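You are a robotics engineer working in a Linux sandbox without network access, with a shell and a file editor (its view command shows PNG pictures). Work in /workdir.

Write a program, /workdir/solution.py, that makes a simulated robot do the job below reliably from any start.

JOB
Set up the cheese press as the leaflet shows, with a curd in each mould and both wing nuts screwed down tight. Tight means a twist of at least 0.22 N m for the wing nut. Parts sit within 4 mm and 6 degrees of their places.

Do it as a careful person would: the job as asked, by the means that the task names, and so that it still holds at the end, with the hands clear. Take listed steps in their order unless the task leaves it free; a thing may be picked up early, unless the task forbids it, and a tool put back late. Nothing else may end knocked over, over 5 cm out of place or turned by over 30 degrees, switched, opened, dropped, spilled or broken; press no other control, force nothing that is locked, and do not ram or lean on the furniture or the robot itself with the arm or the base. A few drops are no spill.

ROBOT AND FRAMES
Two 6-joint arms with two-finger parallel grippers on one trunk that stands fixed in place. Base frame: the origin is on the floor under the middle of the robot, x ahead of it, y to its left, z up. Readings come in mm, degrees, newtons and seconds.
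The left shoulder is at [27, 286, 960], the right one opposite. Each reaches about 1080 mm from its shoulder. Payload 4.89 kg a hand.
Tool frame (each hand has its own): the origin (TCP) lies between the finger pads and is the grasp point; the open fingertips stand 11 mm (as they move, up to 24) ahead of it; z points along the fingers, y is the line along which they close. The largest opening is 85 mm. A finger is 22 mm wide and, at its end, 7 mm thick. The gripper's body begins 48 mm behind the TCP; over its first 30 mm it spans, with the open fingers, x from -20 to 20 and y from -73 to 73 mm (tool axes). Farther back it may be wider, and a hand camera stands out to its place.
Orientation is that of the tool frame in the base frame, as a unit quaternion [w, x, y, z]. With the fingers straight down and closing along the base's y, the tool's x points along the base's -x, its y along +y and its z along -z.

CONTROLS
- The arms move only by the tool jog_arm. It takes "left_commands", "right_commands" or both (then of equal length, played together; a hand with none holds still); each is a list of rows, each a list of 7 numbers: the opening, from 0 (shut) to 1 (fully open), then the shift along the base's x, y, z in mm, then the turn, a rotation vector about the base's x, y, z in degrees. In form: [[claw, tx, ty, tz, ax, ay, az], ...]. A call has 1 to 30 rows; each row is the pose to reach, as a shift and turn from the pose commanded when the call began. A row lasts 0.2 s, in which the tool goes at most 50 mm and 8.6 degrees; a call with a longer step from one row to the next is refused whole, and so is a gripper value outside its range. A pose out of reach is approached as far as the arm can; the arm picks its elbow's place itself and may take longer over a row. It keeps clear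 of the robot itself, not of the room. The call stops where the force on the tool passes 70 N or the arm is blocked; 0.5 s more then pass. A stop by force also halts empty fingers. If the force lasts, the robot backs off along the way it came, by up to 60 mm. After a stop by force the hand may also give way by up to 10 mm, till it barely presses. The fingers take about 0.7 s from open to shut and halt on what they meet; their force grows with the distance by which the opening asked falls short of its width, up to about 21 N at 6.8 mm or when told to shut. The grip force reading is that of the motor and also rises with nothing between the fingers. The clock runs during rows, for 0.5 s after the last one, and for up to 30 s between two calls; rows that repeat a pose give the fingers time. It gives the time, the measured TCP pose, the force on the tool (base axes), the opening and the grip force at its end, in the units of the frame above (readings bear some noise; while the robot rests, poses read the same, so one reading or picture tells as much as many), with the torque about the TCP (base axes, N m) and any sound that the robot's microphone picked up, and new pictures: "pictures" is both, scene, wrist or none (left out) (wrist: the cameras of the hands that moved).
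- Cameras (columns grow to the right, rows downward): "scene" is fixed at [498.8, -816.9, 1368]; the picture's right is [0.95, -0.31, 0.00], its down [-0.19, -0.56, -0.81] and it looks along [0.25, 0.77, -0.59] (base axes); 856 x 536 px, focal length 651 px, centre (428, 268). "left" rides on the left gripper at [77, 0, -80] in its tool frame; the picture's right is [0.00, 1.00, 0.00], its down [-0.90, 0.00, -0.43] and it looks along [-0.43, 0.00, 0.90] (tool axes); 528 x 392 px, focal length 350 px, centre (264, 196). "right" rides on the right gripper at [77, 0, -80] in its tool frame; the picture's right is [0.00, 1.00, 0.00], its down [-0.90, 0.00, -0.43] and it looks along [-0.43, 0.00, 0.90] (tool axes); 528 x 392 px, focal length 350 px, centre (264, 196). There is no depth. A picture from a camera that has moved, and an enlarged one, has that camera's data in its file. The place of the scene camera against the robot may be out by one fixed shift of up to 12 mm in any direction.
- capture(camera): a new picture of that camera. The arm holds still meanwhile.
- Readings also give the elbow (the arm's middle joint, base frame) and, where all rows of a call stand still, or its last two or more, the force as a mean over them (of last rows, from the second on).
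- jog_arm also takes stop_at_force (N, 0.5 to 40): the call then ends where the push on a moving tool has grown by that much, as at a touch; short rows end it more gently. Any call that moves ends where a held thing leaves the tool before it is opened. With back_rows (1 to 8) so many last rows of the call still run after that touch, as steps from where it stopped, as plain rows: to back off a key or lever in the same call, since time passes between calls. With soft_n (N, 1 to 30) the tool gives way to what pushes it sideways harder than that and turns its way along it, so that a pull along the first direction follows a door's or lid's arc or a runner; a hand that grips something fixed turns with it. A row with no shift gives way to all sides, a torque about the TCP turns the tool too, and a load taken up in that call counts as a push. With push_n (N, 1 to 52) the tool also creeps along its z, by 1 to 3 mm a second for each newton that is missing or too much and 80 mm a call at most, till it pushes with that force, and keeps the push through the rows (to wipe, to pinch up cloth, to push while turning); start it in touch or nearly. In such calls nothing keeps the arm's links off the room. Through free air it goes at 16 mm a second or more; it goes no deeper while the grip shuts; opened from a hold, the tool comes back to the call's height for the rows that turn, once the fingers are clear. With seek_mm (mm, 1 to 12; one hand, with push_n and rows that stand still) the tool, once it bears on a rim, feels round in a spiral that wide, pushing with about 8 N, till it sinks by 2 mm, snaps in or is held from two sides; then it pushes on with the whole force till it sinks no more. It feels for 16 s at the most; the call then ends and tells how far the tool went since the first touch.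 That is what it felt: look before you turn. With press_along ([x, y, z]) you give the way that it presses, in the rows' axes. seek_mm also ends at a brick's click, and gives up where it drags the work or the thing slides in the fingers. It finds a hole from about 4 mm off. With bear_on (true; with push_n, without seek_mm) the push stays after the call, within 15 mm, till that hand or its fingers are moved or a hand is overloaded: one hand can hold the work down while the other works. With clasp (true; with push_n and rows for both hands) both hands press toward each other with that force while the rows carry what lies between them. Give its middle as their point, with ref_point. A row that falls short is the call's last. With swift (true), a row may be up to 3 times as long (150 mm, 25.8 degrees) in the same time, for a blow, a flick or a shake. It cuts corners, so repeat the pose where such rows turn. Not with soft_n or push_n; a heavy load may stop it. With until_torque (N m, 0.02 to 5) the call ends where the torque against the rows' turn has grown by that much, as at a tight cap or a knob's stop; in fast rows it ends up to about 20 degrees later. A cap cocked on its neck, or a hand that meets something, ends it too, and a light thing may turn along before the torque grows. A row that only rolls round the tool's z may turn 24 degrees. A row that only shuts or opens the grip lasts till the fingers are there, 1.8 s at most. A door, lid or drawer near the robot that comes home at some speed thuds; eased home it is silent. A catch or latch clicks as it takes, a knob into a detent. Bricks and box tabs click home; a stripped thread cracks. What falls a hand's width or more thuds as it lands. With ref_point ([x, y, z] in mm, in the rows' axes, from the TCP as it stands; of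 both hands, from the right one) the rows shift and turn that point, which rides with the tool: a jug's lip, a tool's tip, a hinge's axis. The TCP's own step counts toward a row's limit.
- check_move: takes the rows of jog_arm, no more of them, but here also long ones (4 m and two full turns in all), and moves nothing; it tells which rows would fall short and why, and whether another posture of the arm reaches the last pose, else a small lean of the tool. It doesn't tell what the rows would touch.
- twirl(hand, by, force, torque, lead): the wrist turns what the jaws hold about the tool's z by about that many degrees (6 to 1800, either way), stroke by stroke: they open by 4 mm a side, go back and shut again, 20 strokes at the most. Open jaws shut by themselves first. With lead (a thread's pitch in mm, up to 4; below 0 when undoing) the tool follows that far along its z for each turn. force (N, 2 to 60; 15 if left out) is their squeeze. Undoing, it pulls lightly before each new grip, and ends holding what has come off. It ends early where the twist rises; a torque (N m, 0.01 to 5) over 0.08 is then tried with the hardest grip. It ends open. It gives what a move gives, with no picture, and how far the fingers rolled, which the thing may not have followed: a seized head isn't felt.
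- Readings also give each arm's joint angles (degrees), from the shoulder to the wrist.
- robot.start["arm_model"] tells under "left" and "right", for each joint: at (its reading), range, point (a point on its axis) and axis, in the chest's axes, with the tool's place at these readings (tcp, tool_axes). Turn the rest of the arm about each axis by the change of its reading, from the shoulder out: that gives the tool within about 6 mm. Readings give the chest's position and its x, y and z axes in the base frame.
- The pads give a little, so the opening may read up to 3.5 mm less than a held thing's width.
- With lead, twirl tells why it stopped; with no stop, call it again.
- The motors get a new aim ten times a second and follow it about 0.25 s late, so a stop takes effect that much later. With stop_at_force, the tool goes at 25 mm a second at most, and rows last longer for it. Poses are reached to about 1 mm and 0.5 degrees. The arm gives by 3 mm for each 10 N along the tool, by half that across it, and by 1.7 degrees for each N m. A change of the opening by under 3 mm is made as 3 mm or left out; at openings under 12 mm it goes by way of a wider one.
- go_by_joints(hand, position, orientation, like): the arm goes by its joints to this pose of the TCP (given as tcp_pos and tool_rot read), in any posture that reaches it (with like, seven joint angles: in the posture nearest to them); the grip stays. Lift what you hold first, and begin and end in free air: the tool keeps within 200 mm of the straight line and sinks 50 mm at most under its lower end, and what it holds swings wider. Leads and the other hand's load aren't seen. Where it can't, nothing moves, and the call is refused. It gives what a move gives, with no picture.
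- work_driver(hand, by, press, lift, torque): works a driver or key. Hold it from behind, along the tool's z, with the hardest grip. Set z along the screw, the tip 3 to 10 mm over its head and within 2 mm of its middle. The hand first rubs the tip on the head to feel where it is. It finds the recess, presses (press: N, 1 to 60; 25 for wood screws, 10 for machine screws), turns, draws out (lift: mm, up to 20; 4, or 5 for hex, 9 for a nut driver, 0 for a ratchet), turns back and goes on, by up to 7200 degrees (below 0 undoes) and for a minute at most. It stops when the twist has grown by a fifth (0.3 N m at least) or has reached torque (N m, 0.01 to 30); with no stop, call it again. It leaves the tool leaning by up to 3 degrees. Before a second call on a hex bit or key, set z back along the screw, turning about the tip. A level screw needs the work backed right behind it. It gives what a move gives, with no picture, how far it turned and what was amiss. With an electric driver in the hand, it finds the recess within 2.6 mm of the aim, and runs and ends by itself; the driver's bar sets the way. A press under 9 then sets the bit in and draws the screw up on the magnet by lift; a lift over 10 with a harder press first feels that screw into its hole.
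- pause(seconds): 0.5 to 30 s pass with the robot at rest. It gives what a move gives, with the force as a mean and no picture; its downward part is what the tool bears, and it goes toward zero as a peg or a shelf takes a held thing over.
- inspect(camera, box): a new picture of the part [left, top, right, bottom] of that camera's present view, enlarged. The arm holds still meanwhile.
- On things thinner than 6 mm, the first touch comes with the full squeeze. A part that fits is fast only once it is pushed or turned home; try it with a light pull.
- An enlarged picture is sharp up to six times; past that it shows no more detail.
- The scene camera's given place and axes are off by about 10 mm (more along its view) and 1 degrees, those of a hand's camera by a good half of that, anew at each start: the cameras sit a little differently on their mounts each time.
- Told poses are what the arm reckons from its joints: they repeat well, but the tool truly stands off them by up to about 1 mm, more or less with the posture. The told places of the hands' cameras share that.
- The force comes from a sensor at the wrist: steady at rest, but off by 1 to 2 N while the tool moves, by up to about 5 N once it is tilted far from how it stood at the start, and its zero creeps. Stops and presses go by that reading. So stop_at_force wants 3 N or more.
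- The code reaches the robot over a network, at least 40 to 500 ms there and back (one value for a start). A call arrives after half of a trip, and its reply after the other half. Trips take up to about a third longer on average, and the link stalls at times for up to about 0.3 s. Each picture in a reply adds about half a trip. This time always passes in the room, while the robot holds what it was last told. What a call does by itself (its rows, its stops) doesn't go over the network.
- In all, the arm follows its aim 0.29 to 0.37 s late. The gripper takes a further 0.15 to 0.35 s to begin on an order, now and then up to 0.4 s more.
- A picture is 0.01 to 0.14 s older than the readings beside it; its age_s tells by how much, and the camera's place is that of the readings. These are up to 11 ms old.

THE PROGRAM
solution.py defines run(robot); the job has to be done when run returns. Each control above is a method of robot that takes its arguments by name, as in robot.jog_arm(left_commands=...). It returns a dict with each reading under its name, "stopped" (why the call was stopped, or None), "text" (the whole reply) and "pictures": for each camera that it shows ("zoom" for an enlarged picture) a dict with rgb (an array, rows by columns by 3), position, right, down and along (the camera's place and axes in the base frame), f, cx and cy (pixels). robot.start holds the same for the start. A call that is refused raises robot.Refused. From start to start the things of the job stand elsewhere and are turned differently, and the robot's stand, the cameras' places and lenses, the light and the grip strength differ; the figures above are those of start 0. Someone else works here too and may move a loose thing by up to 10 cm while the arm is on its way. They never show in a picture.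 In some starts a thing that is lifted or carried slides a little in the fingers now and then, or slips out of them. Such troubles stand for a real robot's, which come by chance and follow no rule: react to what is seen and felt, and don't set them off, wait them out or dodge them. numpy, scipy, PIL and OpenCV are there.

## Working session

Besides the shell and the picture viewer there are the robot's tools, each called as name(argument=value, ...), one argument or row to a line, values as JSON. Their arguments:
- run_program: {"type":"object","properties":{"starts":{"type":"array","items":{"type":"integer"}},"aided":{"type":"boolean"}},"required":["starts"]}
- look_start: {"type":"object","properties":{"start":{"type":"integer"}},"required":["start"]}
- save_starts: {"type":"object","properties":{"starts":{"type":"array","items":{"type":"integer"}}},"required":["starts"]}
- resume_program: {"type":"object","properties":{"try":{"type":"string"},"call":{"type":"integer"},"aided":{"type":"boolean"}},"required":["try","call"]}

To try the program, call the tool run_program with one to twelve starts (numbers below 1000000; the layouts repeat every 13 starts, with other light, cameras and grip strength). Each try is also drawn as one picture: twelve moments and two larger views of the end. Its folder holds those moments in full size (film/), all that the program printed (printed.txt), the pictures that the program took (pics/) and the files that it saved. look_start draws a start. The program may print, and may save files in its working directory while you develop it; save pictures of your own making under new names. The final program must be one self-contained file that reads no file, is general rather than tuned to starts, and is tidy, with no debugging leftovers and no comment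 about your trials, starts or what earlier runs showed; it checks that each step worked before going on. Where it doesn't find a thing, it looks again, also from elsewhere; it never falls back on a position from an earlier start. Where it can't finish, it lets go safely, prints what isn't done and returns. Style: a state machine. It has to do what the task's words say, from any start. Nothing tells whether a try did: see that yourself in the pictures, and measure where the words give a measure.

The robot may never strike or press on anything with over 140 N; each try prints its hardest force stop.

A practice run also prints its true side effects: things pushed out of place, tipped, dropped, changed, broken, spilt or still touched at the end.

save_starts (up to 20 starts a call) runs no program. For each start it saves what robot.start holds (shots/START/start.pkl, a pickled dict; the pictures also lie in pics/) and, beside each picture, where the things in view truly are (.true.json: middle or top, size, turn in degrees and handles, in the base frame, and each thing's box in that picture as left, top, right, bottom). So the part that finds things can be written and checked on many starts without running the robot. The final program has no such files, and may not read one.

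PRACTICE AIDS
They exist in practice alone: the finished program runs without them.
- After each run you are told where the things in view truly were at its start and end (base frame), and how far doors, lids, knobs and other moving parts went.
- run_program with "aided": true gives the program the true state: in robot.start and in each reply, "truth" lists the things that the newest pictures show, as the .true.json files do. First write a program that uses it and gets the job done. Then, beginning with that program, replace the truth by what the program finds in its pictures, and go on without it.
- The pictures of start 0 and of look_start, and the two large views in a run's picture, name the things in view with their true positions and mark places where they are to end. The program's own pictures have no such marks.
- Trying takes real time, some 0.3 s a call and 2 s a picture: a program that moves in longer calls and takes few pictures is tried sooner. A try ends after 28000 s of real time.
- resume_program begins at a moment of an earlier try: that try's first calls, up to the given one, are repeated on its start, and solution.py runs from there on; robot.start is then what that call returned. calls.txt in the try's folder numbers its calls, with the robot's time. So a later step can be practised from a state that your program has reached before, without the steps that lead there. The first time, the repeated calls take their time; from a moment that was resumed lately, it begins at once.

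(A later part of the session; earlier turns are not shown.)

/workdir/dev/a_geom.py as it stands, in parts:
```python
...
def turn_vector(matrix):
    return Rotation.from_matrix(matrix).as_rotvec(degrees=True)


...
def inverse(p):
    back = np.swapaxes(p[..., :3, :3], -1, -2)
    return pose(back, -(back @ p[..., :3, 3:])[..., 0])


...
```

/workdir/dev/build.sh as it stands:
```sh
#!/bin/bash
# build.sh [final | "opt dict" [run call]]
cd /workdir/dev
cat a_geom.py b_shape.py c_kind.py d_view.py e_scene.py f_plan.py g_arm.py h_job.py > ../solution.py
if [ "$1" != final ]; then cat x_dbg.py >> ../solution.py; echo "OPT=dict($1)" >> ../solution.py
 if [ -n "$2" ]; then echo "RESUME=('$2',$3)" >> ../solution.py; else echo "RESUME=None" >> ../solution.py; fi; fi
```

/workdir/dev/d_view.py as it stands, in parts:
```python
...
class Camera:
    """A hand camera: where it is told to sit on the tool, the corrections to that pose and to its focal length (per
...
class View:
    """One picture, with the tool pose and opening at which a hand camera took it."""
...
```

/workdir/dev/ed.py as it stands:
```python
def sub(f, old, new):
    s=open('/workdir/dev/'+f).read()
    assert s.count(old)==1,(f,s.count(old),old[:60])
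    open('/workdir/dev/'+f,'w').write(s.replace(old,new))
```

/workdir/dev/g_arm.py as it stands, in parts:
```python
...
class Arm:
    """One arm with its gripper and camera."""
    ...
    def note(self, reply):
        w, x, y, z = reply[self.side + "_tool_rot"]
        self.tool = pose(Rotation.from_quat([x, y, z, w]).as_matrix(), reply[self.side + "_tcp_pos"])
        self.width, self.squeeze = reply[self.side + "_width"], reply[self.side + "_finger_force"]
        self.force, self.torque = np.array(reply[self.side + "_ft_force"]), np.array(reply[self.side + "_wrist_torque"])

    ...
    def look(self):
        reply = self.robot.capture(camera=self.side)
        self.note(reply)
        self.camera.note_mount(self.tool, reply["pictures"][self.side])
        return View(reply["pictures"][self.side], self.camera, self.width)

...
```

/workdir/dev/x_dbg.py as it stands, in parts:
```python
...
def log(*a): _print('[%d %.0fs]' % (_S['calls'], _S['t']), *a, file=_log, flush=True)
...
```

```bash
cd /workdir/dev; cat x_dbg.py
```

```text
# ---- development only
import pickle, time, traceback, os
np.set_printoptions(precision=1, suppress=True, linewidth=200)
_log = open('log.txt', 'w'); _print = print; _S = dict(n=0, calls=0, t=0, truth=[], job=None)
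def log(*a): _print('[%d %.0fs]' % (_S['calls'], _S['t']), *a, file=_log, flush=True)
def print(*a): log('**', *a)
def _draw(view, shape, place, tag, blockers=()):
    im = view.rgb.copy()
    for u in view.outline(shape, place, blockers)[1]: cv2.circle(im, tuple(np.round(u * 16).astype(int)), 16, (255, 0, 255), -1, cv2.LINE_AA, 4)
    _S['n'] += 1; os.makedirs('ov', exist_ok=True); cv2.putText(im, '%d %s' % (_S['n'], tag), (4, 14), 0, .5, (0, 255, 0))
    cv2.imwrite('ov/%03d.jpg' % _S['n'], im[..., ::-1]); return _S['n']
_KN = {'base': 'press base', 'pan': 'pan', 'mould': 'mould', 'curd': 'curd', 'follower': 'follower', 'wooden bar': 'wooden', 'spring': 'spring', 'red bar': 'red', 'wing nut': 'nut', 'leaflet': 'leaflet'}
def _err(thing):
    T = [t for t in _S['truth'] if _KN.get(thing.kind.name, '?') in t['name']]
    if not T: return ''
    t = min(T, key=lambda t: np.linalg.norm(t['centre'] - thing.middle)); return 'ERR %s tilt %s' % (thing.middle - t['centre'], t['tilt'])
class _Robot:
    def __init__(s, r): s.r = r; s.start = r.start; s.Refused = r.Refused
    def __getattr__(s, k):
        def f(**kw):
            out = getattr(s.r, k)(**kw); _S['calls'] += 1; _S['t'] = out.get('t', _S['t'])
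            if out.get('truth'): _S['truth'] = out['truth']
            _S['ff'] = {h: out.get(h + '_finger_force') for h in ('left', 'right')}
            if _S['calls'] > OPT.get('stop', 1e9): raise KeyError('stop')
            if OPT.get('watch') and k == 'jog_arm':
                T = s.r.capture(camera='scene').get('truth', [])
                h = 'left' if 'left_commands' in kw else 'right'
                log('   watch', out[h + '_tcp_pos'], [(t['name'][-8:], np.array(t['centre']), t.get('turn')) for t in T if OPT['watch'] in t['name']])
                if OPT.get('rows'): log(np.array(kw[h + '_commands']))
            extra = [l[:160] for l in out['text'].split('\n') if ('sound' in l or 'heard' in l or 'microphone' in l)]
            if (out.get('stopped') and 'as much as was asked' not in out['stopped']) or extra:
                h = 'left' if 'left_commands' in kw else 'right'
                log('   stop:', str(out['stopped'])[:90], out.get(h + '_ft_force'), 'w', out.get(h + '_width'), extra or '')
            return out
        return f
_refit = Scene.refit
def refit(self, thing, views, slack=None, spread=12.0):
    out = _refit(self, thing, views, slack, spread); kind = thing.kind
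    n = _draw(views[-1], kind.shape, out.place, '%s %.2f' % (kind.name, out.score), self.solids([thing]))
    log('   fit#%d' % n, kind.name, '%.2f/%.2f' % (out.score, out.support), 'moved', out.middle - thing.middle, '%.1f' % kind.turned(thing.place, out.place), 'tilt %.1f' % tilt(out.place), 'z %.1f' % (out.place[2, 3] - self.table - 12), _err(out))
    return out
Scene.refit = refit
_pin = Scene.pin_down
def pin_down(self, thing, views):
    out = _pin(self, thing, views); kind = thing.kind
    if kind is not BASE:
        n = _draw(views[-1], kind.shape, out.place, 'pin %s %.2f' % (kind.name, out.score), self.solids([thing]))
        log('   pin#%d' % n, kind.name, '%.2f/%.2f' % (out.score, out.support), 'moved', out.middle - thing.middle, '%.1f' % kind.turned(thing.place, out.place), 'tilt %.1f' % tilt(out.place), 'z %.1f' % (out.place[2, 3] - self.table - 12), _err(out))
    return out
Scene.pin_down = pin_down
_fih = fit_in_hand
def fit_in_hand(kind, view, held, width):
    best, slid = _fih(kind, view, held, width); a = _S['fits'][-1]; b = best if slid else max(_S['fits'][-10 if kind is PAN else -6:-1], key=lambda f: f.support)
    T = [t for t in _S['truth'] if _KN.get(kind.name, '?') in t['name']]; T = T and min(T, key=lambda t: np.linalg.norm(t['centre'] - apply(best.place, kind.middle)))
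    _S['held'] = _S.get('held', []) + [(_S['calls'], kind.name, held, width, view.camera.fix, view.camera.stretch, view.camera.mount, T, best.place)]; pickle.dump(_S['held'], open('held.pkl', 'wb'))
    n = _draw(view, kind.shape, best.place, 'held %.2f' % best.support)
    d = lambda f: '%.2f %s %s' % (f.support, apply(inverse(view.tool) @ f.place, kind.middle) - apply(held, kind.middle), turn_vector((inverse(view.tool) @ f.place)[:3, :3] @ held[:3, :3].T))
    log('   held#%d' % n, kind.name, d(a), 'SLID' if best is b else '|', d(b), _err(Thing(kind, best.place)))
    return best, slid
_fit = fit
def fit(shape, guess, views, slack=FREE, reaches=(3.0, 2.0, 1.2, 0.8), blockers=(), axes=np.eye(3)):
    out = _fit(shape, guess, views, slack, reaches, blockers, axes); _S['fits'] = _S.get('fits', [])[-11:] + [out]
    if shape is POST.shape: log('   post#%d' % _draw(views[0], shape, out.place, 'post', blockers), '%.2f' % out.support, out.count, out.place[:3, 3] - guess[:3, 3], out.spread[:2])
    return out
_search = Scene.search
def search(self, kind, views, wanted, margin, thorough=False):
    t0 = time.process_time(); out = _search(self, kind, views, wanted, margin, thorough)
    log('   search', kind.name, wanted, 'T' * thorough, '%.0fs' % (time.process_time() - t0), [('%.2f' % t.score, t.middle.round().tolist(), round(float(tilt(t.place)))) for t in out])
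    return out
Scene.search = search
_roll = Arm.roll
def roll(self, angle, rate, sink=0.0, **o):
    b = self.tool; out = _roll(self, angle, rate, sink, **o)
    if self.asked < 30: log('   roll %.0f did %.1f' % (angle, wrap(heading(b[:3, 0]) - heading(self.tool[:3, 0]) - angle) + angle), 'z %.1f' % self.tool[2, 3], 'T %.2f %.2f %.2f' % tuple(self.torque), self.force, 'w', self.width)
    return out
Arm.roll = roll
_sf = Arm.set_fingers
def set_fingers(self, o):
    _sf(self, o)
    if not (_S['job'] and _S['job'].strokes): log('   fingers %.0f' % o, self.width, 'N', _S['ff'][self.side], 'Tz %.2f' % self.torque[2], self.force)
Arm.set_fingers = set_fingers
_feel = Arm.feel
def feel(self, goal, force, slow=5.0):
    out = _feel(self, goal, force, slow); log('   feel left', None if out is None else round(out, 1), self.force); return out
Arm.feel = feel
def _state(name):
    f = getattr(Job, name)
    def g(self, *a):
        if self.troubles + self.losses + self.reviews + self.drags > OPT.get('bad', 5) and name != 'finish': log('GIVE UP'); return self.finish
        if name == 'hold_base' and OPT.get('noscrew'): return self.finish
        if name == 'choose':
            r, S = self.robot, [x.robot for x in self.arms]
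            self.robot = None
            for x in self.arms: x.robot = None
            self.views = []
            class P(pickle.Pickler):
                def persistent_id(s, o):
                    if isinstance(o, Kind): return [k for k, v in globals().items() if v is o][0]
                def reducer_override(s, o):
                    if type(o).__name__ in ('Job', 'Arm', 'Scene', 'Thing', 'Seat', 'Camera', 'Kinematics', 'Grasp'): return (dict, ({'__cls': type(o).__name__},), None, None, iter(o.__dict__.items()))
                    return NotImplemented
            os.makedirs('st', exist_ok=True); P(open('st/%d.pkl' % (_S['calls']), 'wb')).dump(self)
            self.robot = r
            for x in self.arms: x.robot = r
        else: log(name.upper(), self.thing.kind.name if self.thing else '', self.thing.middle if self.thing else '')
        return f(self, *a)
    setattr(Job, name, g)
for _n in ('survey', 'review', 'look_nearby', 'look_in_seats', 'drag', 'tip_over', 'choose', 'locate', 'take', 'carry', 'stand_up', 'set_aside', 'check_set_down', 'fit_in', 'check_fitted', 'check_again', 'doubt_nut', 'hold_base', 'choose_nut', 'reach_nut', 'recover', 'finish'): _state(_n)
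_pp = pressing_pose
def pressing_pose(*a):
    t0 = time.time(); t = _pp(*a); log('   pressing', None if t is None else (t[:3, 3], t[:3, 2], t[:3, 0]), '%.1f s' % (time.time() - t0)); return t
_pg = Job.plan_grasp
def plan_grasp(self):
    g = _pg(self); g and log('   grasp', g.arm.side, 'lean %.0f cost %.1f' % (lean_of(g.tool), g.cost), g.tool[:3, 3], '%.1f %.1f' % (g.width, g.opening), g.family[0], 'release lean %.0f' % lean_of(g.release), g.release[:3, 3]); return g
Job.plan_grasp = plan_grasp
_carry = Job.carry
def carry(self):
    if OPT.get('hold'):
        for k in range(OPT['hold']):
            self.arm.note(self.robot.pause(seconds=10)); log('   hold', self.arm.width, _S['ff']); self.look_at_held()
    return _carry(self)
Job.carry = carry
def run(robot):
    t0 = time.time(); r = _Robot(robot)
    try:
        if RESUME:
            class U(pickle.Unpickler):
                def persistent_load(s, k): return globals()[k]
                def find_class(s, m, n): return (lambda *a: None) if n == 'getattr' else super().find_class(m, n)
            done = {}
            def back(o):
                if isinstance(o, (list, tuple)): return type(o)(back(x) for x in o)
                if isinstance(o, dict) and '__cls' in o:
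                    if id(o) not in done:
                        done[id(o)] = x = object.__new__(globals()[o['__cls']]); x.__dict__.update({k: back(v) for k, v in o.items() if k != '__cls'})
                    return done[id(o)]
                return o
            job = back(U(open('/workdir/runs/%s/st/%d.pkl' % RESUME, 'rb')).load()); job.robot = r; _S['calls'] = RESUME[1]
            for a in job.arms: a.robot = r
            job.survey = job.choose; job.scene.front = getattr(job.scene, 'front', -225)
            for a in job.arms: a.squeeze = 0; a.camera.stretch = getattr(a.camera, 'stretch', 0.0); a.camera.mount = getattr(a.camera, 'mount', MOUNT); a.camera.told_mounts = getattr(a.camera, 'told_mounts', [MOUNT] * 9)
            job.failed = getattr(job, 'failed', []); job.steps = 0; job.losses = getattr(job, 'losses', 0); job.drags = getattr(job, 'drags', 0); job.strokes = getattr(job, 'strokes', 0); job.holder = None
            for st in job.seats: st.snug = getattr(st, 'snug', False)
            for new, old in zip(seats_in_order(), job.seats if len(job.seats) == 13 else []): old.most_lean, old.free_fall = new.most_lean, new.free_fall
            if len(job.seats) == 2:
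                for old in job.seats: old.most_lean, old.free_fall = 22, 4
        else:
            job = Job(r)
            if OPT.get('only'): job.seats = job.seats[-2:]
        _S['job'] = job
        job.run()
        _print('placed', sum(bool(s.thing) for s in job.seats), 'tight', sum(s.tight for s in job.seats), 'troubles', job.troubles, 'reviews', job.reviews, 'losses', job.losses, 'drags', job.drags, 'failed', len(job.failed), 'handlings', job.handlings, 'real %.0f' % (time.time() - t0))
    except Exception:
        log(traceback.format_exc()); _print(traceback.format_exc()[-300:])
```

```bash
cd /workdir/dev; ./build.sh "bad=24, stop=12"; python3 -c "import ast;ast.parse(open('../solution.py').read())"; cat d_view.py
```

```text
# ---------------------------------------------------------------- pictures and edge fitting

MOUNT = pose(turn(-25.44 * Y) @ turn(90 * Z), (77, 0, -80))

# Bounds on ln(red / green), ln(green / blue) and brightness, after the colour cast is taken out.
COLOURS = {
    "blue": ((-0.5, -0.12), (-0.5, -0.08), (25, 220)),
    "wood": ((0.06, 0.48), (0.17, 0.68), (45, 300)),
    "pale wood": ((-0.08, 0.23), (0.14, 0.5), (90, 300)),
    "white": ((-0.08, 0.07), (-0.08, 0.15), (90, 300)),
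    "cream": ((-0.05, 0.12), (0.05, 0.5), (80, 300)),
    "red": ((0.55, 3.0), (-0.3, 0.4), (25, 220)),
    "brass": ((-0.05, 0.6), (0.55, 4.0), (25, 300)),
    "steel": ((-0.12, 0.14), (-0.13, 0.14), (0, 170)),
}


def told_pose(picture):
    axes = np.array([picture["right"], picture["down"], picture["along"]], float).T
    return pose(Rotation.from_matrix(axes).as_matrix(), picture["position"])


class Camera:
    """A hand camera: where it is told to sit on the tool, the corrections to that pose and to its focal length (per
    cent), and the gains that undo its colour cast."""

    def __init__(self):
        self.mount, self.told_mounts = MOUNT, []
        self.fix, self.stretch, self.gain = np.eye(4), 0.0, np.ones(3)

    def note_mount(self, tool, picture):
        """Averages the told place on the tool over the pictures taken so far."""
        self.told_mounts.append(inverse(tool) @ told_pose(picture))
        mean = np.mean(self.told_mounts, axis=0)
        self.mount = pose(Rotation.from_matrix(mean[:3, :3]).as_matrix(), mean[:3, 3])

    def balance(self, views):
        """Sets the gains so that the blue board and the wooden table get their usual hues."""
        pixels = np.vstack([view.rgb[::4, ::4].reshape(-1, 3) for view in views]).astype(float)
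        red, blue = pixels[:, 0], pixels[:, 2]
        board, table = pixels[(blue > 1.25 * red) & (blue > 50)], pixels[(red > 1.5 * blue) & (red > 150)]
        if min(len(board), len(table)) > 100:
            gain = np.sqrt((64, 88, 120) / np.median(board, 0) * (205, 160, 100) / np.median(table, 0))
            self.gain = gain / gain.mean()


def sample(image, pixels):
    return cv2.remap(image, np.ascontiguousarray(pixels, np.float32), None, cv2.INTER_LINEAR)


class View:
    """One picture, with the tool pose and opening at which a hand camera took it."""

    def __init__(self, picture, camera, opening=None):
        self.rgb, self.camera = picture["rgb"], camera
        self.told_f, self.centre = picture["f"], np.array([picture["cx"], picture["cy"]]) - 0.5
        self.told = told_pose(picture)
        self.tool = self.told @ inverse(camera.mount)
        self.size = np.array(self.rgb.shape[1::-1])
        self.gripper = [] if opening is None else [solid.moved(self.tool) for solid in finger_solids(opening)]
        self.cache = {}

    @property
    def place(self):
        return self.told @ self.camera.fix

    @property
    def f(self):
        return self.told_f * (1 + self.camera.stretch / 100)

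    @property
    def eye(self):
        return self.place[:3, 3]

    def project(self, points):
        """Pixels and depths of points in the base frame."""
        place = self.place
        local = (points - place[:3, 3]) @ place[:3, :3]
        depth = np.maximum(local[..., 2], 1.0)
        return self.centre + self.f * local[..., :2] / depth[..., None], depth

    def sweep(self, points, shifts):
        """Pixels of every point under every shift."""
        place = self.place
        points, shifts = np.float32((points - place[:3, 3]) @ place[:3, :3]), np.float32(shifts @ place[:3, :3])
        x, y, depth = (points[:, k] + shifts[:, k, None] for k in range(3))
        scale = np.float32(self.f) / np.maximum(depth, 1)
        return cv2.merge([x * scale + np.float32(self.centre[0]), y * scale + np.float32(self.centre[1])])

    def inside(self, pixels, border=2):
        return np.all((pixels >= border) & (pixels <= self.size - 1 - border), axis=-1)

    def blurred(self, sigma):
        sigma = 0.7 * 1.6 ** max(0, round(np.log(sigma / 0.7) / np.log(1.6)))
        if sigma not in self.cache:
            self.cache[sigma] = cv2.GaussianBlur(self.rgb.astype(np.float32), (0, 0), sigma)
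        return self.cache[sigma]

    def free(self):
        """A picture that is 1 where the gripper is not in the way."""
        if "free" not in self.cache:
            spots = np.stack(np.meshgrid(*(np.arange(1.5, n, 4) for n in self.size)), -1)
            rays = np.dstack([(spots - self.centre) / self.f, np.ones(spots.shape[:2])]).reshape(-1, 3)
            covered = hidden(apply(self.place, 200 * rays), self.eye, self.gripper, 2.0).reshape(spots.shape[:2])
            self.cache["free"] = cv2.resize(1 - covered.astype(np.float32), tuple(self.size))
        return self.cache["free"]

    def tint(self, colour):
        """A picture of how well each pixel has that colour, from 0 to 1."""
        if colour not in self.cache:
            red, green, blue = np.moveaxis(self.blurred(0.7) * self.camera.gain.astype(np.float32) + 8, 2, 0)
            values = np.log(red / green), np.log(green / blue), (red + green + blue) / 3
            self.cache[colour] = np.prod([np.clip(0.5 + np.minimum(v - low, high - v) / soft, 0, 1) for v, (low, high), soft
                                          in zip(values, COLOURS[colour], (0.05, 0.06, 30))], axis=0)
        return self.cache[colour]

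    def grain(self, blur):
        """A smaller picture of which way the edges run within blur pixels (as a doubled angle), and its scale."""
        level = max(0, round(np.log(blur / 1.6) / np.log(1.5)))
        if ("grain", level) not in self.cache:
            scale = 1.5 ** -int(level)
            small = cv2.resize(self.blurred(0.7), None, fx=scale, fy=scale, interpolation=cv2.INTER_AREA)
            across, down = (cv2.Sobel(np.log(small + 30), -1, k, 1 - k, scale=1 / 8) for k in (1, 0))
            xx, yy, xy = ((a * b).sum(2) for a, b in ((across, across), (down, down), (across, down)))
            field = np.dstack([xx - yy, 2 * xy]) / (xx + yy + 0.07 ** 2)[..., None]
            self.cache["grain", level] = 1.3 * cv2.GaussianBlur(field, (0, 0), 1.3), scale
        return self.cache["grain", level]

    def edge_match(self, shape, place, shifts, blur, fingers=True):
        """For each shift of a shape: how many of its edge points lie on edges, and how many are in sight."""
        points, tangents = shape.outline(apply(inverse(place), self.eye))
        every = 1 + len(points) // 60
        points, tangents = apply(place, points[::every]), tangents[::every] @ place[:3, :3].T
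        pixels, depth = self.project(points)
        x, y = unit(self.project(points + tangents)[0] - pixels).T
        field, scale = self.grain(blur * self.f / depth.mean())
        pixels = self.sweep(points, shifts)
        seen = sample(self.free(), pixels) if fingers else self.inside(pixels)
        field = sample(field, (pixels + 0.5) * scale - 0.5)
        return np.array([(field[..., 0] * seen) @ (y * y - x * x) - (field[..., 1] * seen) @ (2 * x * y), seen.sum(1)]) / len(x)

    def colour_match(self, shape, colour, place, shifts, blockers=()):
        """For each shift of a shape: how much of its skin has the colour, and how much is in sight."""
        eye = apply(inverse(place), self.eye)
        points = apply(place, shape.skin[np.sum(shape.skin_facing * unit(eye - shape.skin), 1) > 0.25])
        points = points[~hidden(points, self.eye, blockers, 1.0)]
        if not len(points):
            return np.zeros((2, len(shifts)))
        pixels = self.sweep(points, shifts)
        seen = sample(self.free(), pixels)
        return np.array([np.sum(sample(self.tint(colour), pixels) * seen, 1), np.sum(seen, 1)])

    def outline(self, shape, place, blockers=(), fingers=True):
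        """The edge points of a shape that this picture can show: points, pixels, normals and depths."""
        points, tangents = shape.outline(apply(inverse(place), self.eye))
        points, tangents = apply(place, points), tangents @ place[:3, :3].T
        pixels, depth = self.project(points)
        along = self.project(points + 0.5 * tangents)[0] - pixels
        keep = self.inside(pixels, 3) & (np.linalg.norm(along, axis=1) * depth / self.f > 0.1)
        keep[keep] = ~hidden(points[keep], self.eye, blockers, 1.0)
        if fingers:
            keep[keep] = ~hidden(points[keep], self.eye, self.gripper, 1.0)
        return points[keep], pixels[keep], unit(along[keep, ::-1] * (1, -1)), depth[keep]

    def nearest_edges(self, pixels, normals, reach):
        """Offset (pixels) and strength (0 to 1) of the best edge within reach along each normal."""
        step = reach / 6
        offsets = np.arange(-8, 9) * step
        spots = pixels[:, None] + offsets[:, None] * normals[:, None]
        image, aside = self.blurred(0.9 * step), max(1.2, step) * normals[:, None, ::-1] * (1, -1)
        profile = sum(cv2.remap(image, (spots + k * aside).astype(np.float32), None, cv2.INTER_CUBIC,
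                                borderMode=cv2.BORDER_REPLICATE) for k in (-1, 0, 1)) / 3
        slope = np.linalg.norm(profile[:, 2:] - profile[:, :-2], axis=2) * max(1.0, 0.8 / step)
        left, middle, right = slope[:, :-2], slope[:, 1:-1], slope[:, 2:]
        strength = np.where((middle >= left) & (middle > right), middle ** 2 / (middle ** 2 + 14.0 ** 2), 0)
        best = np.argmax(strength * middle ** 0.25 * np.exp(-(offsets[2:-2] / reach) ** 2), axis=1)
        pick = np.arange(len(pixels)), best
        bend = np.minimum(left[pick] - 2 * middle[pick] + right[pick], -1e-6)
        return offsets[2:-2][best] + step * np.clip(0.5 * (left[pick] - right[pick]) / bend, -1, 1), strength[pick]

    def measure(self, shape, place, reach, blockers=(), fingers=True):
        """How far (mm) each edge lies from where it is expected, and how that depends on a shift of its point."""
        points, pixels, normals, depth = self.outline(shape, place, blockers, fingers)
        if len(points) < 4:
            return None
        pixel = np.median(depth) / self.f
        offset, strength = self.nearest_edges(pixels, normals, max(reach / pixel, 1.8))
        slant = -np.sum(normals * (pixels - self.centre), axis=1) / self.f
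        gradient = np.c_[normals, slant] @ self.place[:3, :3].T
        return points, gradient, offset * depth / self.f, strength, max(reach, 1.8 * pixel), pixel


def nudge(place, step, about):
    return shifted(turned_about(place, step[3:], about), step[:3])


def motion_rows(points, gradient, about):
    """Change of each edge's offset with a shift and with a turn about a point."""
    return np.c_[gradient, np.radians(np.cross(points - about, gradient))]


def robust_step(rows, offsets, weights, reach, stiffness, pull):
    """Least squares with outliers left out and a prior: stiffness (matrix) times the step wants to be pull."""
    step = np.zeros(rows.shape[1])
    for width in (1.5, 1.0, 0.7, 0.5):
        w = weights * np.maximum(1 - ((offsets - rows @ step) / (width * reach)) ** 2, 0) ** 2
        information = (rows.T * w) @ rows + stiffness
        step = np.linalg.solve(information, (rows.T * w) @ offsets + pull)
    return step, information


class Fit:
    """A fitted pose, the share of its edges that were found, how many were looked for, and its spread."""

    def __init__(self, place, support=0.0, count=0, spread=np.full(6, np.inf)):
        self.place, self.support, self.count, self.spread = place, support, count, spread


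FREE = (20, 20, 20, 20, 20, 20)


def fit(shape, guess, views, slack=FREE, reaches=(3.0, 2.0, 1.2, 0.8), blockers=(), axes=np.eye(3)):
    """Moves a shape until its edges lie on those in the pictures. slack is how far it may stray, along axes."""
    frame = np.kron(np.eye(2), axes)
    stiffness = frame @ np.diag(1 / np.square(np.array(slack, float))) @ frame.T
    place, result = guess, Fit(guess)
    middle = shape.points.mean(0)
    for reach in reaches:
        about = apply(place, middle)
        found = [m for m in (view.measure(shape, place, reach, blockers) for view in views) if m]
        if not found:
            return Fit(place)
        rows = np.vstack([motion_rows(m[0], m[1], about) for m in found])
        offsets, strength = (np.concatenate([m[k] for m in found]) for k in (2, 3))
        window, pixel = (np.concatenate([np.full(len(m[2]), m[k]) for m in found]) for k in (4, 5))
        strayed = np.r_[about - apply(guess, middle), turn_vector(place[:3, :3] @ guess[:3, :3].T)]
        weights = strength / (0.6 + pixel + 0.3 * reach) ** 2
        step, information = robust_step(rows, offsets, weights, window, stiffness, -stiffness @ strayed)
        place = nudge(place, step, about)
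        near = np.exp(-((offsets - rows @ step) / (0.5 + 0.6 * pixel)) ** 2)
        result = Fit(place, float(np.mean(strength * near)), len(offsets), np.sqrt(np.diag(np.linalg.inv(information))))
    return result


def calibrate_on_fingers(camera, views):
    """Finds how the camera is shifted on its mount from where the open fingers show."""
    camera.fix, camera.stretch = np.eye(4), 0.0
    shifts = grid(np.arange(-21, 22, 1.5), np.arange(-21, 22, 1.5), np.arange(-35, 36, 2.5))
    scores = sum(view.edge_match(PADS, view.tool, -shifts @ view.told[:3, :3].T, 0.8, False)[0] for view in views)
    fits = []
    for _ in range(8):
        shift = shifts[np.argmax(scores)]
        scores[np.linalg.norm(shifts - shift, axis=1) < 4] = 0
        camera.fix = pose(position=shift)
        adjust(views, [], (2.5, 1.5, 1.0))
        found = [view.measure(PADS, view.tool, 0.5, fingers=False) for view in views]
        fits.append(Fit(camera.fix, sum(np.sum(m[3] * np.exp(-(4 * m[2]) ** 2)) for m in found if m)))
    camera.fix = max(fits, key=lambda result: result.support).place


def adjust(views, things, reaches):
    """Fits the cameras and the places of some level things together, on the open fingers and those things."""
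    cameras = list(dict.fromkeys(view.camera for view in views))
    slack = np.array([[10, 10, 10, 0.6, 0.6, 0.6, 0.7 if things else 0.001]] * len(cameras)
                     + [[20, 20, 20, 0.02, 0.02, 20, 1]] * len(things))
    for reach in reaches:
        parts = []
        for view in views:
            axes, camera = view.place[:3, :3], cameras.index(view.camera)
            targets = [(view.measure(PADS, view.tool, reach / 2, fingers=False), 3.0, None)]
            targets += [(view.measure(thing.kind.shape, thing.place, reach), 0.3, k) for k, thing in enumerate(things)]
            for found, weight, k in targets:
                if found:
                    points, gradient, offsets, strength, window, pixel = found
                    rows = np.zeros((len(points), *slack.shape))
                    rows[:, camera, :6] = -motion_rows(points, gradient, view.eye) @ np.kron(np.eye(2), axes)
                    rows[:, camera, 6] = -(gradient @ axes[:, 2]) * ((points - view.eye) @ axes[:, 2]) / 100
                    if k is not None:
                        rows[:, len(cameras) + k, :6] = motion_rows(points, gradient, things[k].place[:3, 3])
                    weights = weight * strength / (0.3 + pixel + 0.3 * reach) ** 2
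                    parts.append((rows.reshape(len(points), -1), offsets, weights, np.full(len(points), window)))
        strayed = np.zeros(slack.shape)
        strayed[:len(cameras)] = [(*c.fix[:3, 3], *turn_vector(c.fix[:3, :3]), c.stretch) for c in cameras]
        stiffness = np.diag(slack.ravel() ** -2.0)
        steps = robust_step(*map(np.concatenate, zip(*parts)), stiffness, -stiffness @ strayed.ravel())[0]
        steps = steps.reshape(slack.shape)
        for camera, step in zip(cameras, steps):
            camera.fix, camera.stretch = camera.fix @ pose(turn(step[3:6]), step[:3]), camera.stretch + step[6]
        for thing, step in zip(things, steps[len(cameras):]):
            thing.place = nudge(thing.place, step[:6], thing.place[:3, 3])
```

run_program(
  starts=[48],
  aided=true,
)

```text
start 48: the program ran to its end; ended at 2 s after 2 calls; force stops 0; side effects: none; picture: runs/031_start48/film.png
truly, at the start (base frame, mm): cheese press base middle [824.0, -40.0, 839.0], turned -6.0 degrees; whey pan middle [937.0, 263.0, 750.0], turned 118.0 degrees; cheese mould middle [657.0, 251.0, 771.0], turned 97.0 degrees; fresh curd middle [757.0, 79.0, 766.0], turned -17.0 degrees; press follower middle [800.0, 142.0, 761.0], turned 0.0 degrees; press spring middle [943.0, -215.0, 757.0], turned 80.0 degrees; cheese mould middle [739.0, 269.0, 771.0], turned -141.0 degrees; fresh curd middle [595.0, 55.0, 751.0], turned -87.0 degrees; press follower middle [820.0, 270.0, 761.0], turned -78.0 degrees; press spring middle [976.0, -377.0, 740.0], turned -94.0 degrees; wooden press bar middle [815.0, -315.0, 758.0], turned -90.0 degrees; red top bar middle [895.0, -315.0, 757.0], turned -90.0 degrees; wing nut middle [752.0, -352.0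, 751.0], turned 92.0 degrees; wing nut middle [762.0, -294.0, 751.0], turned 106.0 degrees; blue work board middle [795.0, -60.0, 740.0], turned -90.0 degrees
truly, at the end (base frame, mm): cheese press base middle [824.0, -40.0, 839.0], turned -6.0 degrees; whey pan middle [937.0, 263.0, 750.0], turned 118.0 degrees; cheese mould middle [657.0, 251.0, 771.0], turned 97.0 degrees; fresh curd middle [757.0, 79.0, 766.0], turned -17.0 degrees; press follower middle [800.0, 142.0, 761.0], turned 0.0 degrees; press spring middle [943.0, -215.0, 757.0], turned 80.0 degrees; cheese mould middle [739.0, 269.0, 771.0], turned -141.0 degrees; fresh curd middle [595.0, 55.0, 751.0], turned -87.0 degrees; press follower middle [820.0, 270.0, 761.0], turned -78.0 degrees; press spring middle [976.0, -377.0, 740.0], turned -94.0 degrees; wooden press bar middle [815.0, -315.0, 758.0], turned -90.0 degrees; red top bar middle [895.0, -315.0, 757.0], turned -90.0 degrees; wing nut middle [752.0, -352.0, 751.0], turned 92.0 degrees; wing nut middle [762.0, -294.0, 751.0], turned 106.0 degrees
 overview
    return arm.look()
           ~~~~~~~~^^
  File "solution.py", line 1619, in look
    self.note(reply)
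    ~~~~~~~~~^^^^^^^
  File "solution.py", line 1542, in note
    w, x, y, z = reply[self.side + "_tool_rot"]
                 ~~~~~^^^^^^^^^^^^^^^^^^^^^^^^^
KeyError: 'left_tool_rot'
```

```bash
cd /workdir/dev; python3 - <<'E'
from ed import sub
sub('g_arm.py','''        reply = self.robot.capture(camera=self.side)
        self.note(reply)
        self.camera.note_mount(self.tool, reply["pictures"][self.side])
        return View(reply["pictures"][self.side], self.camera, self.width)''','''        picture = self.robot.capture(camera=self.side)["pictures"][self.side]
        self.camera.note_mount(self.tool, picture)
        return View(picture, self.camera, self.width)''')
sub('x_dbg.py','''_roll = Arm.roll''','''_nm = Camera.note_mount
def note_mount(self, tool, picture):
    _nm(self, tool, picture); d = inverse(self.mount) @ self.told_mounts[-1]
    if np.abs(d[:3, 3]).max() > 0.3 or np.abs(turn_vector(d[:3, :3])).max() > 0.15: log('   mount off', d[:3, 3], turn_vector(d[:3, :3]), len(self.told_mounts))
Camera.note_mount = note_mount
_roll = Arm.roll''')
E
./build.sh "bad=24"
```

```text
(no output)
```

run_program(
  starts=[48,44,29,41,45,46],
  aided=true,
)

```text
start 48: the program ran to its end; ended at 1541 s after 700 calls; force stops 0; side effects: none; picture: runs/032_start48/film.png
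truly, at the start (base frame, mm): cheese press base middle [824.0, -40.0, 839.0], turned -6.0 degrees; whey pan middle [937.0, 263.0, 750.0], turned 118.0 degrees; cheese mould middle [657.0, 251.0, 771.0], turned 97.0 degrees; fresh curd middle [757.0, 79.0, 766.0], turned -17.0 degrees; press follower middle [800.0, 142.0, 761.0], turned 0.0 degrees; press spring middle [943.0, -215.0, 757.0], turned 80.0 degrees; cheese mould middle [739.0, 269.0, 771.0], turned -141.0 degrees; fresh curd middle [595.0, 55.0, 751.0], turned -87.0 degrees; press follower middle [820.0, 270.0, 761.0], turned -78.0 degrees; press spring middle [976.0, -377.0, 740.0], turned -94.0 degrees; wooden press bar middle [815.0, -315.0, 758.0], turned -90.0 degrees; red top bar middle [895.0, -315.0, 757.0], turned -90.0 degrees; wing nut middle [752.0, -352.0, 751.0], turned 92.0 degrees; wing nut middle [762.0, -294.0, 751.0], turned 106.0 degrees; blue work board middle [795.0, -60.0, 740.0], turned -90.0 degrees
truly, at the end (base frame, mm): cheese press base middle [707.0, -112.0, 839.0], turned 88.0 degrees; whey pan middle [707.0, -112.0, 778.0], turned -92.0 degrees; cheese mould middle [705.0, -143.0, 803.0], turned 65.0 degrees; press follower middle [706.0, -143.0, 841.0], turned -107.0 degrees; press spring middle [710.0, -24.0, 888.0], turned 33.0 degrees; cheese mould middle [708.0, -80.0, 803.0], turned 112.0 degrees; press follower middle [707.0, -79.0, 841.0], turned 160.0 degrees; press spring middle [705.0, -201.0, 889.0], turned -110.0 degrees; wooden press bar middle [707.0, -112.0, 867.0], turned -91.0 degrees; red top bar middle [707.0, -112.0, 909.0], turned -93.0 degrees; wing nut middle [704.0, -202.0, 928.0], turned -102.0 degrees; wing nut middle [710.0, -22.0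, 927.0], turned -26.0 degrees
placed 13 tight 2 troubles 0 reviews 0 losses 1 drags 0 failed 0 handlings 26 real 2523

start 44: the program ran to its end; ended at 1726 s after 681 calls; force stops 0; side effects: none; picture: runs/032_start44/film.png
truly, at the start (base frame, mm): cheese press base middle [731.0, -3.0, 839.0], turned -8.0 degrees; whey pan middle [927.0, 149.0, 750.0], turned -63.0 degrees; cheese mould middle [585.0, 177.0, 755.0], turned -89.0 degrees; fresh curd middle [720.0, 155.0, 766.0], turned -90.0 degrees; press follower middle [792.0, 169.0, 761.0], turned 159.0 degrees; press spring middle [735.0, -160.0, 757.0], turned -54.0 degrees; cheese mould middle [686.0, 305.0, 771.0], turned -177.0 degrees; fresh curd middle [720.0, 235.0, 766.0], turned -90.0 degrees; press follower middle [829.0, 404.0, 749.0], turned -143.0 degrees; press spring middle [672.0, -200.0, 757.0], turned -76.0 degrees; wooden press bar middle [815.0, -265.0, 758.0], turned -90.0 degrees; red top bar middle [895.0, -265.0, 757.0], turned -90.0 degrees; wing nut middle [955.0, -184.0, 740.0], turned -176.0 degrees; wing nut middle [743.0, -226.0, 751.0], turned -49.0 degrees; blue work board middle [795.0, -10.0, 740.0], turned -90.0 degrees
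truly, at the end (base frame, mm): cheese press base middle [717.0, -10.0, 839.0], turned 89.0 degrees; whey pan middle [718.0, -10.0, 778.0], turned -91.0 degrees; cheese mould middle [718.0, 22.0, 803.0], turned -147.0 degrees; press follower middle [718.0, -41.0, 841.0], turned 20.0 degrees; press spring middle [718.0, 78.0, 889.0], turned -51.0 degrees; cheese mould middle [718.0, -41.0, 803.0], turned 137.0 degrees; press follower middle [718.0, 23.0, 841.0], turned -57.0 degrees; press spring middle [715.0, -99.0, 889.0], turned 57.0 degrees; wooden press bar middle [716.0, -10.0, 867.0], turned -91.0 degrees; red top bar middle [716.0, -10.0, 910.0], turned -91.0 degrees; wing nut middle [719.0, 80.0, 928.0], turned 87.0 degrees; wing nut middle [716.0, -100.0, 928.0], turned -62.0 degrees
placed 13 tight 2 troubles 1 reviews 1 losses 1 drags 1 failed 0 handlings 23 real 2664

start 29: the program ran to its end; ended at 1283 s after 618 calls; force stops 0; side effects: none; picture: runs/032_start29/film.png
truly, at the start (base frame, mm): cheese press base middle [836.0, 60.0, 839.0], turned -173.0 degrees; whey pan middle [950.0, 260.0, 750.0], turned -90.0 degrees; cheese mould middle [738.0, 397.0, 771.0], turned 116.0 degrees; fresh curd middle [770.0, 205.0, 766.0], turned -90.0 degrees; press follower middle [810.0, 425.0, 756.0], turned -90.0 degrees; press spring middle [757.0, -273.0, 757.0], turned 21.0 degrees; cheese mould middle [635.0, 304.0, 755.0], turned -89.0 degrees; fresh curd middle [845.0, 219.0, 766.0], turned -10.0 degrees; press follower middle [1007.0, 408.0, 757.0], turned -163.0 degrees; press spring middle [993.0, -145.0, 757.0], turned 90.0 degrees; wooden press bar middle [865.0, -215.0, 758.0], turned -90.0 degrees; red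 top bar middle [945.0, -215.0, 757.0], turned -90.0 degrees; wing nut middle [718.0, -109.0, 751.0], turned -159.0 degrees; wing nut middle [726.0, -174.0, 751.0], turned -125.0 degrees; blue work board middle [845.0, 40.0, 740.0], turned -90.0 degrees
truly, at the end (base frame, mm): cheese press base middle [807.0, 10.0, 839.0], turned 121.0 degrees; whey pan middle [807.0, 10.0, 778.0], turned -60.0 degrees; cheese mould middle [824.0, -17.0, 803.0], turned -108.0 degrees; press follower middle [824.0, -17.0, 841.0], turned -180.0 degrees; press spring middle [761.0, 85.0, 888.0], turned -170.0 degrees; cheese mould middle [791.0, 38.0, 803.0], turned -77.0 degrees; press follower middle [792.0, 37.0, 841.0], turned 134.0 degrees; press spring middle [853.0, -66.0, 889.0], turned 165.0 degrees; wooden press bar middle [808.0, 10.0, 867.0], turned 121.0 degrees; red top bar middle [807.0, 10.0, 910.0], turned 121.0 degrees; wing nut middle [761.0, 87.0, 927.0], turned -58.0 degrees; wing nut middle [853.0, -68.0, 928.0], turned 130.0 degrees
placed 13 tight 2 troubles 0 reviews 0 losses 1 drags 0 failed 0 handlings 21 real 2249

start 41: the program ran to its end; ended at 1497 s after 685 calls; force stops 0; side effects: none; picture: runs/032_start41/film.png
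truly, at the start (base frame, mm): cheese press base middle [777.0, 43.0, 839.0], turned -148.0 degrees; whey pan middle [951.0, 321.0, 749.0], turned 166.0 degrees; cheese mould middle [809.0, 221.0, 771.0], turned -89.0 degrees; fresh curd middle [690.0, 204.0, 766.0], turned 165.0 degrees; press follower middle [716.0, 374.0, 761.0], turned 101.0 degrees; press spring middle [672.0, -115.0, 757.0], turned -102.0 degrees; cheese mould middle [731.0, 297.0, 771.0], turned -68.0 degrees; fresh curd middle [652.0, 353.0, 766.0], turned -81.0 degrees; press follower middle [851.0, 429.0, 756.0], turned 52.0 degrees; press spring middle [710.0, -205.0, 757.0], turned -68.0 degrees; wooden press bar middle [820.0, -209.0, 758.0], turned -89.0 degrees; red top bar middle [900.0, -208.0, 757.0], turned -89.0 degrees; wing nut middle [756.0, -213.0, 751.0], turned -99.0 degrees; wing nut middle [676.0, -280.0, 751.0], turned -166.0 degrees; blue work board middle [797.0, 45.0, 740.0], turned -89.0 degrees
truly, at the end (base frame, mm): cheese press base middle [755.0, 34.0, 839.0], turned 120.0 degrees; whey pan middle [755.0, 33.0, 778.0], turned 120.0 degrees; cheese mould middle [771.0, 6.0, 803.0], turned -104.0 degrees; press follower middle [771.0, 5.0, 841.0], turned -169.0 degrees; press spring middle [709.0, 109.0, 888.0], turned 171.0 degrees; cheese mould middle [738.0, 60.0, 803.0], turned 67.0 degrees; press follower middle [738.0, 59.0, 841.0], turned 87.0 degrees; wooden press bar middle [755.0, 34.0, 867.0], turned -59.0 degrees; red top bar middle [754.0, 34.0, 909.0], turned -59.0 degrees; wing nut middle [709.0, 111.0, 927.0], turned 150.0 degrees; wing nut middle [800.0, -44.0, 928.0], turned 121.0 degrees
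placed 13 tight 2 troubles 2 reviews 2 losses 0 drags 0 failed 0 handlings 21 real 2650

start 45: the program ran to its end; ended at 1786 s after 759 calls; force stops 0; side effects: none; picture: runs/032_start45/film.png
truly, at the start (base frame, mm): cheese press base middle [807.0, -90.0, 839.0], turned 2.0 degrees; whey pan middle [1001.0, 90.0, 748.0], turned 89.0 degrees; cheese mould middle [856.0, 148.0, 771.0], turned 178.0 degrees; fresh curd middle [828.0, 77.0, 766.0], turned 92.0 degrees; press follower middle [828.0, 221.0, 761.0], turned -62.0 degrees; press spring middle [734.0, -375.0, 757.0], turned 45.0 degrees; cheese mould middle [637.0, 243.0, 755.0], turned 87.0 degrees; fresh curd middle [648.0, 80.0, 751.0], turned 91.0 degrees; press follower middle [912.0, 309.0, 761.0], turned -169.0 degrees; press spring middle [807.0, -276.0, 757.0], turned 82.0 degrees; wooden press bar middle [865.0, -315.0, 758.0], turned -90.0 degrees; red top bar middle [945.0, -315.0, 757.0], turned -90.0 degrees; wing nut middle [994.0, -288.0, 751.0], turned 32.0 degrees; wing nut middle [790.0, -400.0, 751.0], turned 23.0 degrees; blue work board middle [845.0, -60.0, 740.0], turned -90.0 degrees
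truly, at the end (base frame, mm): cheese press base middle [756.0, -101.0, 839.0], turned -89.0 degrees; whey pan middle [757.0, -102.0, 778.0], turned 91.0 degrees; cheese mould middle [758.0, -134.0, 803.0], turned -120.0 degrees; press follower middle [759.0, -134.0, 841.0], turned 9.0 degrees; press spring middle [758.0, -189.0, 889.0], turned 121.0 degrees; cheese mould middle [756.0, -70.0, 803.0], turned -104.0 degrees; press follower middle [756.0, -70.0, 841.0], turned 42.0 degrees; press spring middle [753.0, -13.0, 889.0], turned 42.0 degrees; wooden press bar middle [756.0, -100.0, 867.0], turned -88.0 degrees; red top bar middle [755.0, -101.0, 910.0], turned 92.0 degrees; wing nut middle [754.0, -11.0, 928.0], turned 55.0 degrees; wing nut middle [758.0, -191.0, 928.0], turned 7.0 degrees
placed 13 tight 2 troubles 5 reviews 3 losses 0 drags 0 failed 0 handlings 22 real 2746

start 46: the program ran to its end; ended at 1431 s after 644 calls; force stops 0; side effects: none; picture: runs/032_start46/film.png
truly, at the start (base frame, mm): cheese press base middle [850.0, -13.0, 839.0], turned -90.0 degrees; whey pan middle [868.0, 401.0, 738.0], turned -173.0 degrees; cheese mould middle [841.0, 159.0, 771.0], turned -102.0 degrees; fresh curd middle [776.0, 153.0, 766.0], turned -90.0 degrees; press follower middle [732.0, 82.0, 761.0], turned -70.0 degrees; press spring middle [997.0, -162.0, 757.0], turned -19.0 degrees; cheese mould middle [852.0, 288.0, 771.0], turned 154.0 degrees; fresh curd middle [654.0, 188.0, 751.0], turned 90.0 degrees; press follower middle [934.0, 236.0, 761.0], turned -114.0 degrees; press spring middle [780.0, -169.0, 757.0], turned 123.0 degrees; wooden press bar middle [869.0, -268.0, 758.0], turned -90.0 degrees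; red top bar middle [949.0, -268.0, 757.0], turned -90.0 degrees; wing nut middle [726.0, -197.0, 751.0], turned 117.0 degrees; wing nut middle [721.0, -304.0, 751.0], turned -108.0 degrees; blue work board middle [850.0, -13.0, 740.0], turned -90.0 degrees
truly, at the end (base frame, mm): cheese press base middle [805.0, -46.0, 839.0], turned -63.0 degrees; whey pan middle [805.0, -47.0, 778.0], turned -63.0 degrees; cheese mould middle [819.0, -74.0, 803.0], turned -150.0 degrees; press follower middle [819.0, -74.0, 841.0], turned 2.0 degrees; press spring middle [765.0, 33.0, 889.0], turned 55.0 degrees; cheese mould middle [791.0, -19.0, 803.0], turned -15.0 degrees; press follower middle [791.0, -19.0, 841.0], turned -132.0 degrees; press spring middle [846.0, -125.0, 889.0], turned -149.0 degrees; wooden press bar middle [805.0, -46.0, 867.0], turned -63.0 degrees; red top bar middle [805.0, -45.0, 910.0], turned -63.0 degrees; wing nut middle [846.0, -126.0, 927.0], turned -42.0 degrees; wing nut middle [764.0, 34.0, 928.0], turned -15.0 degrees
placed 13 tight 2 troubles 0 reviews 0 losses 0 drags 0 failed 0 handlings 22 real 2477
```

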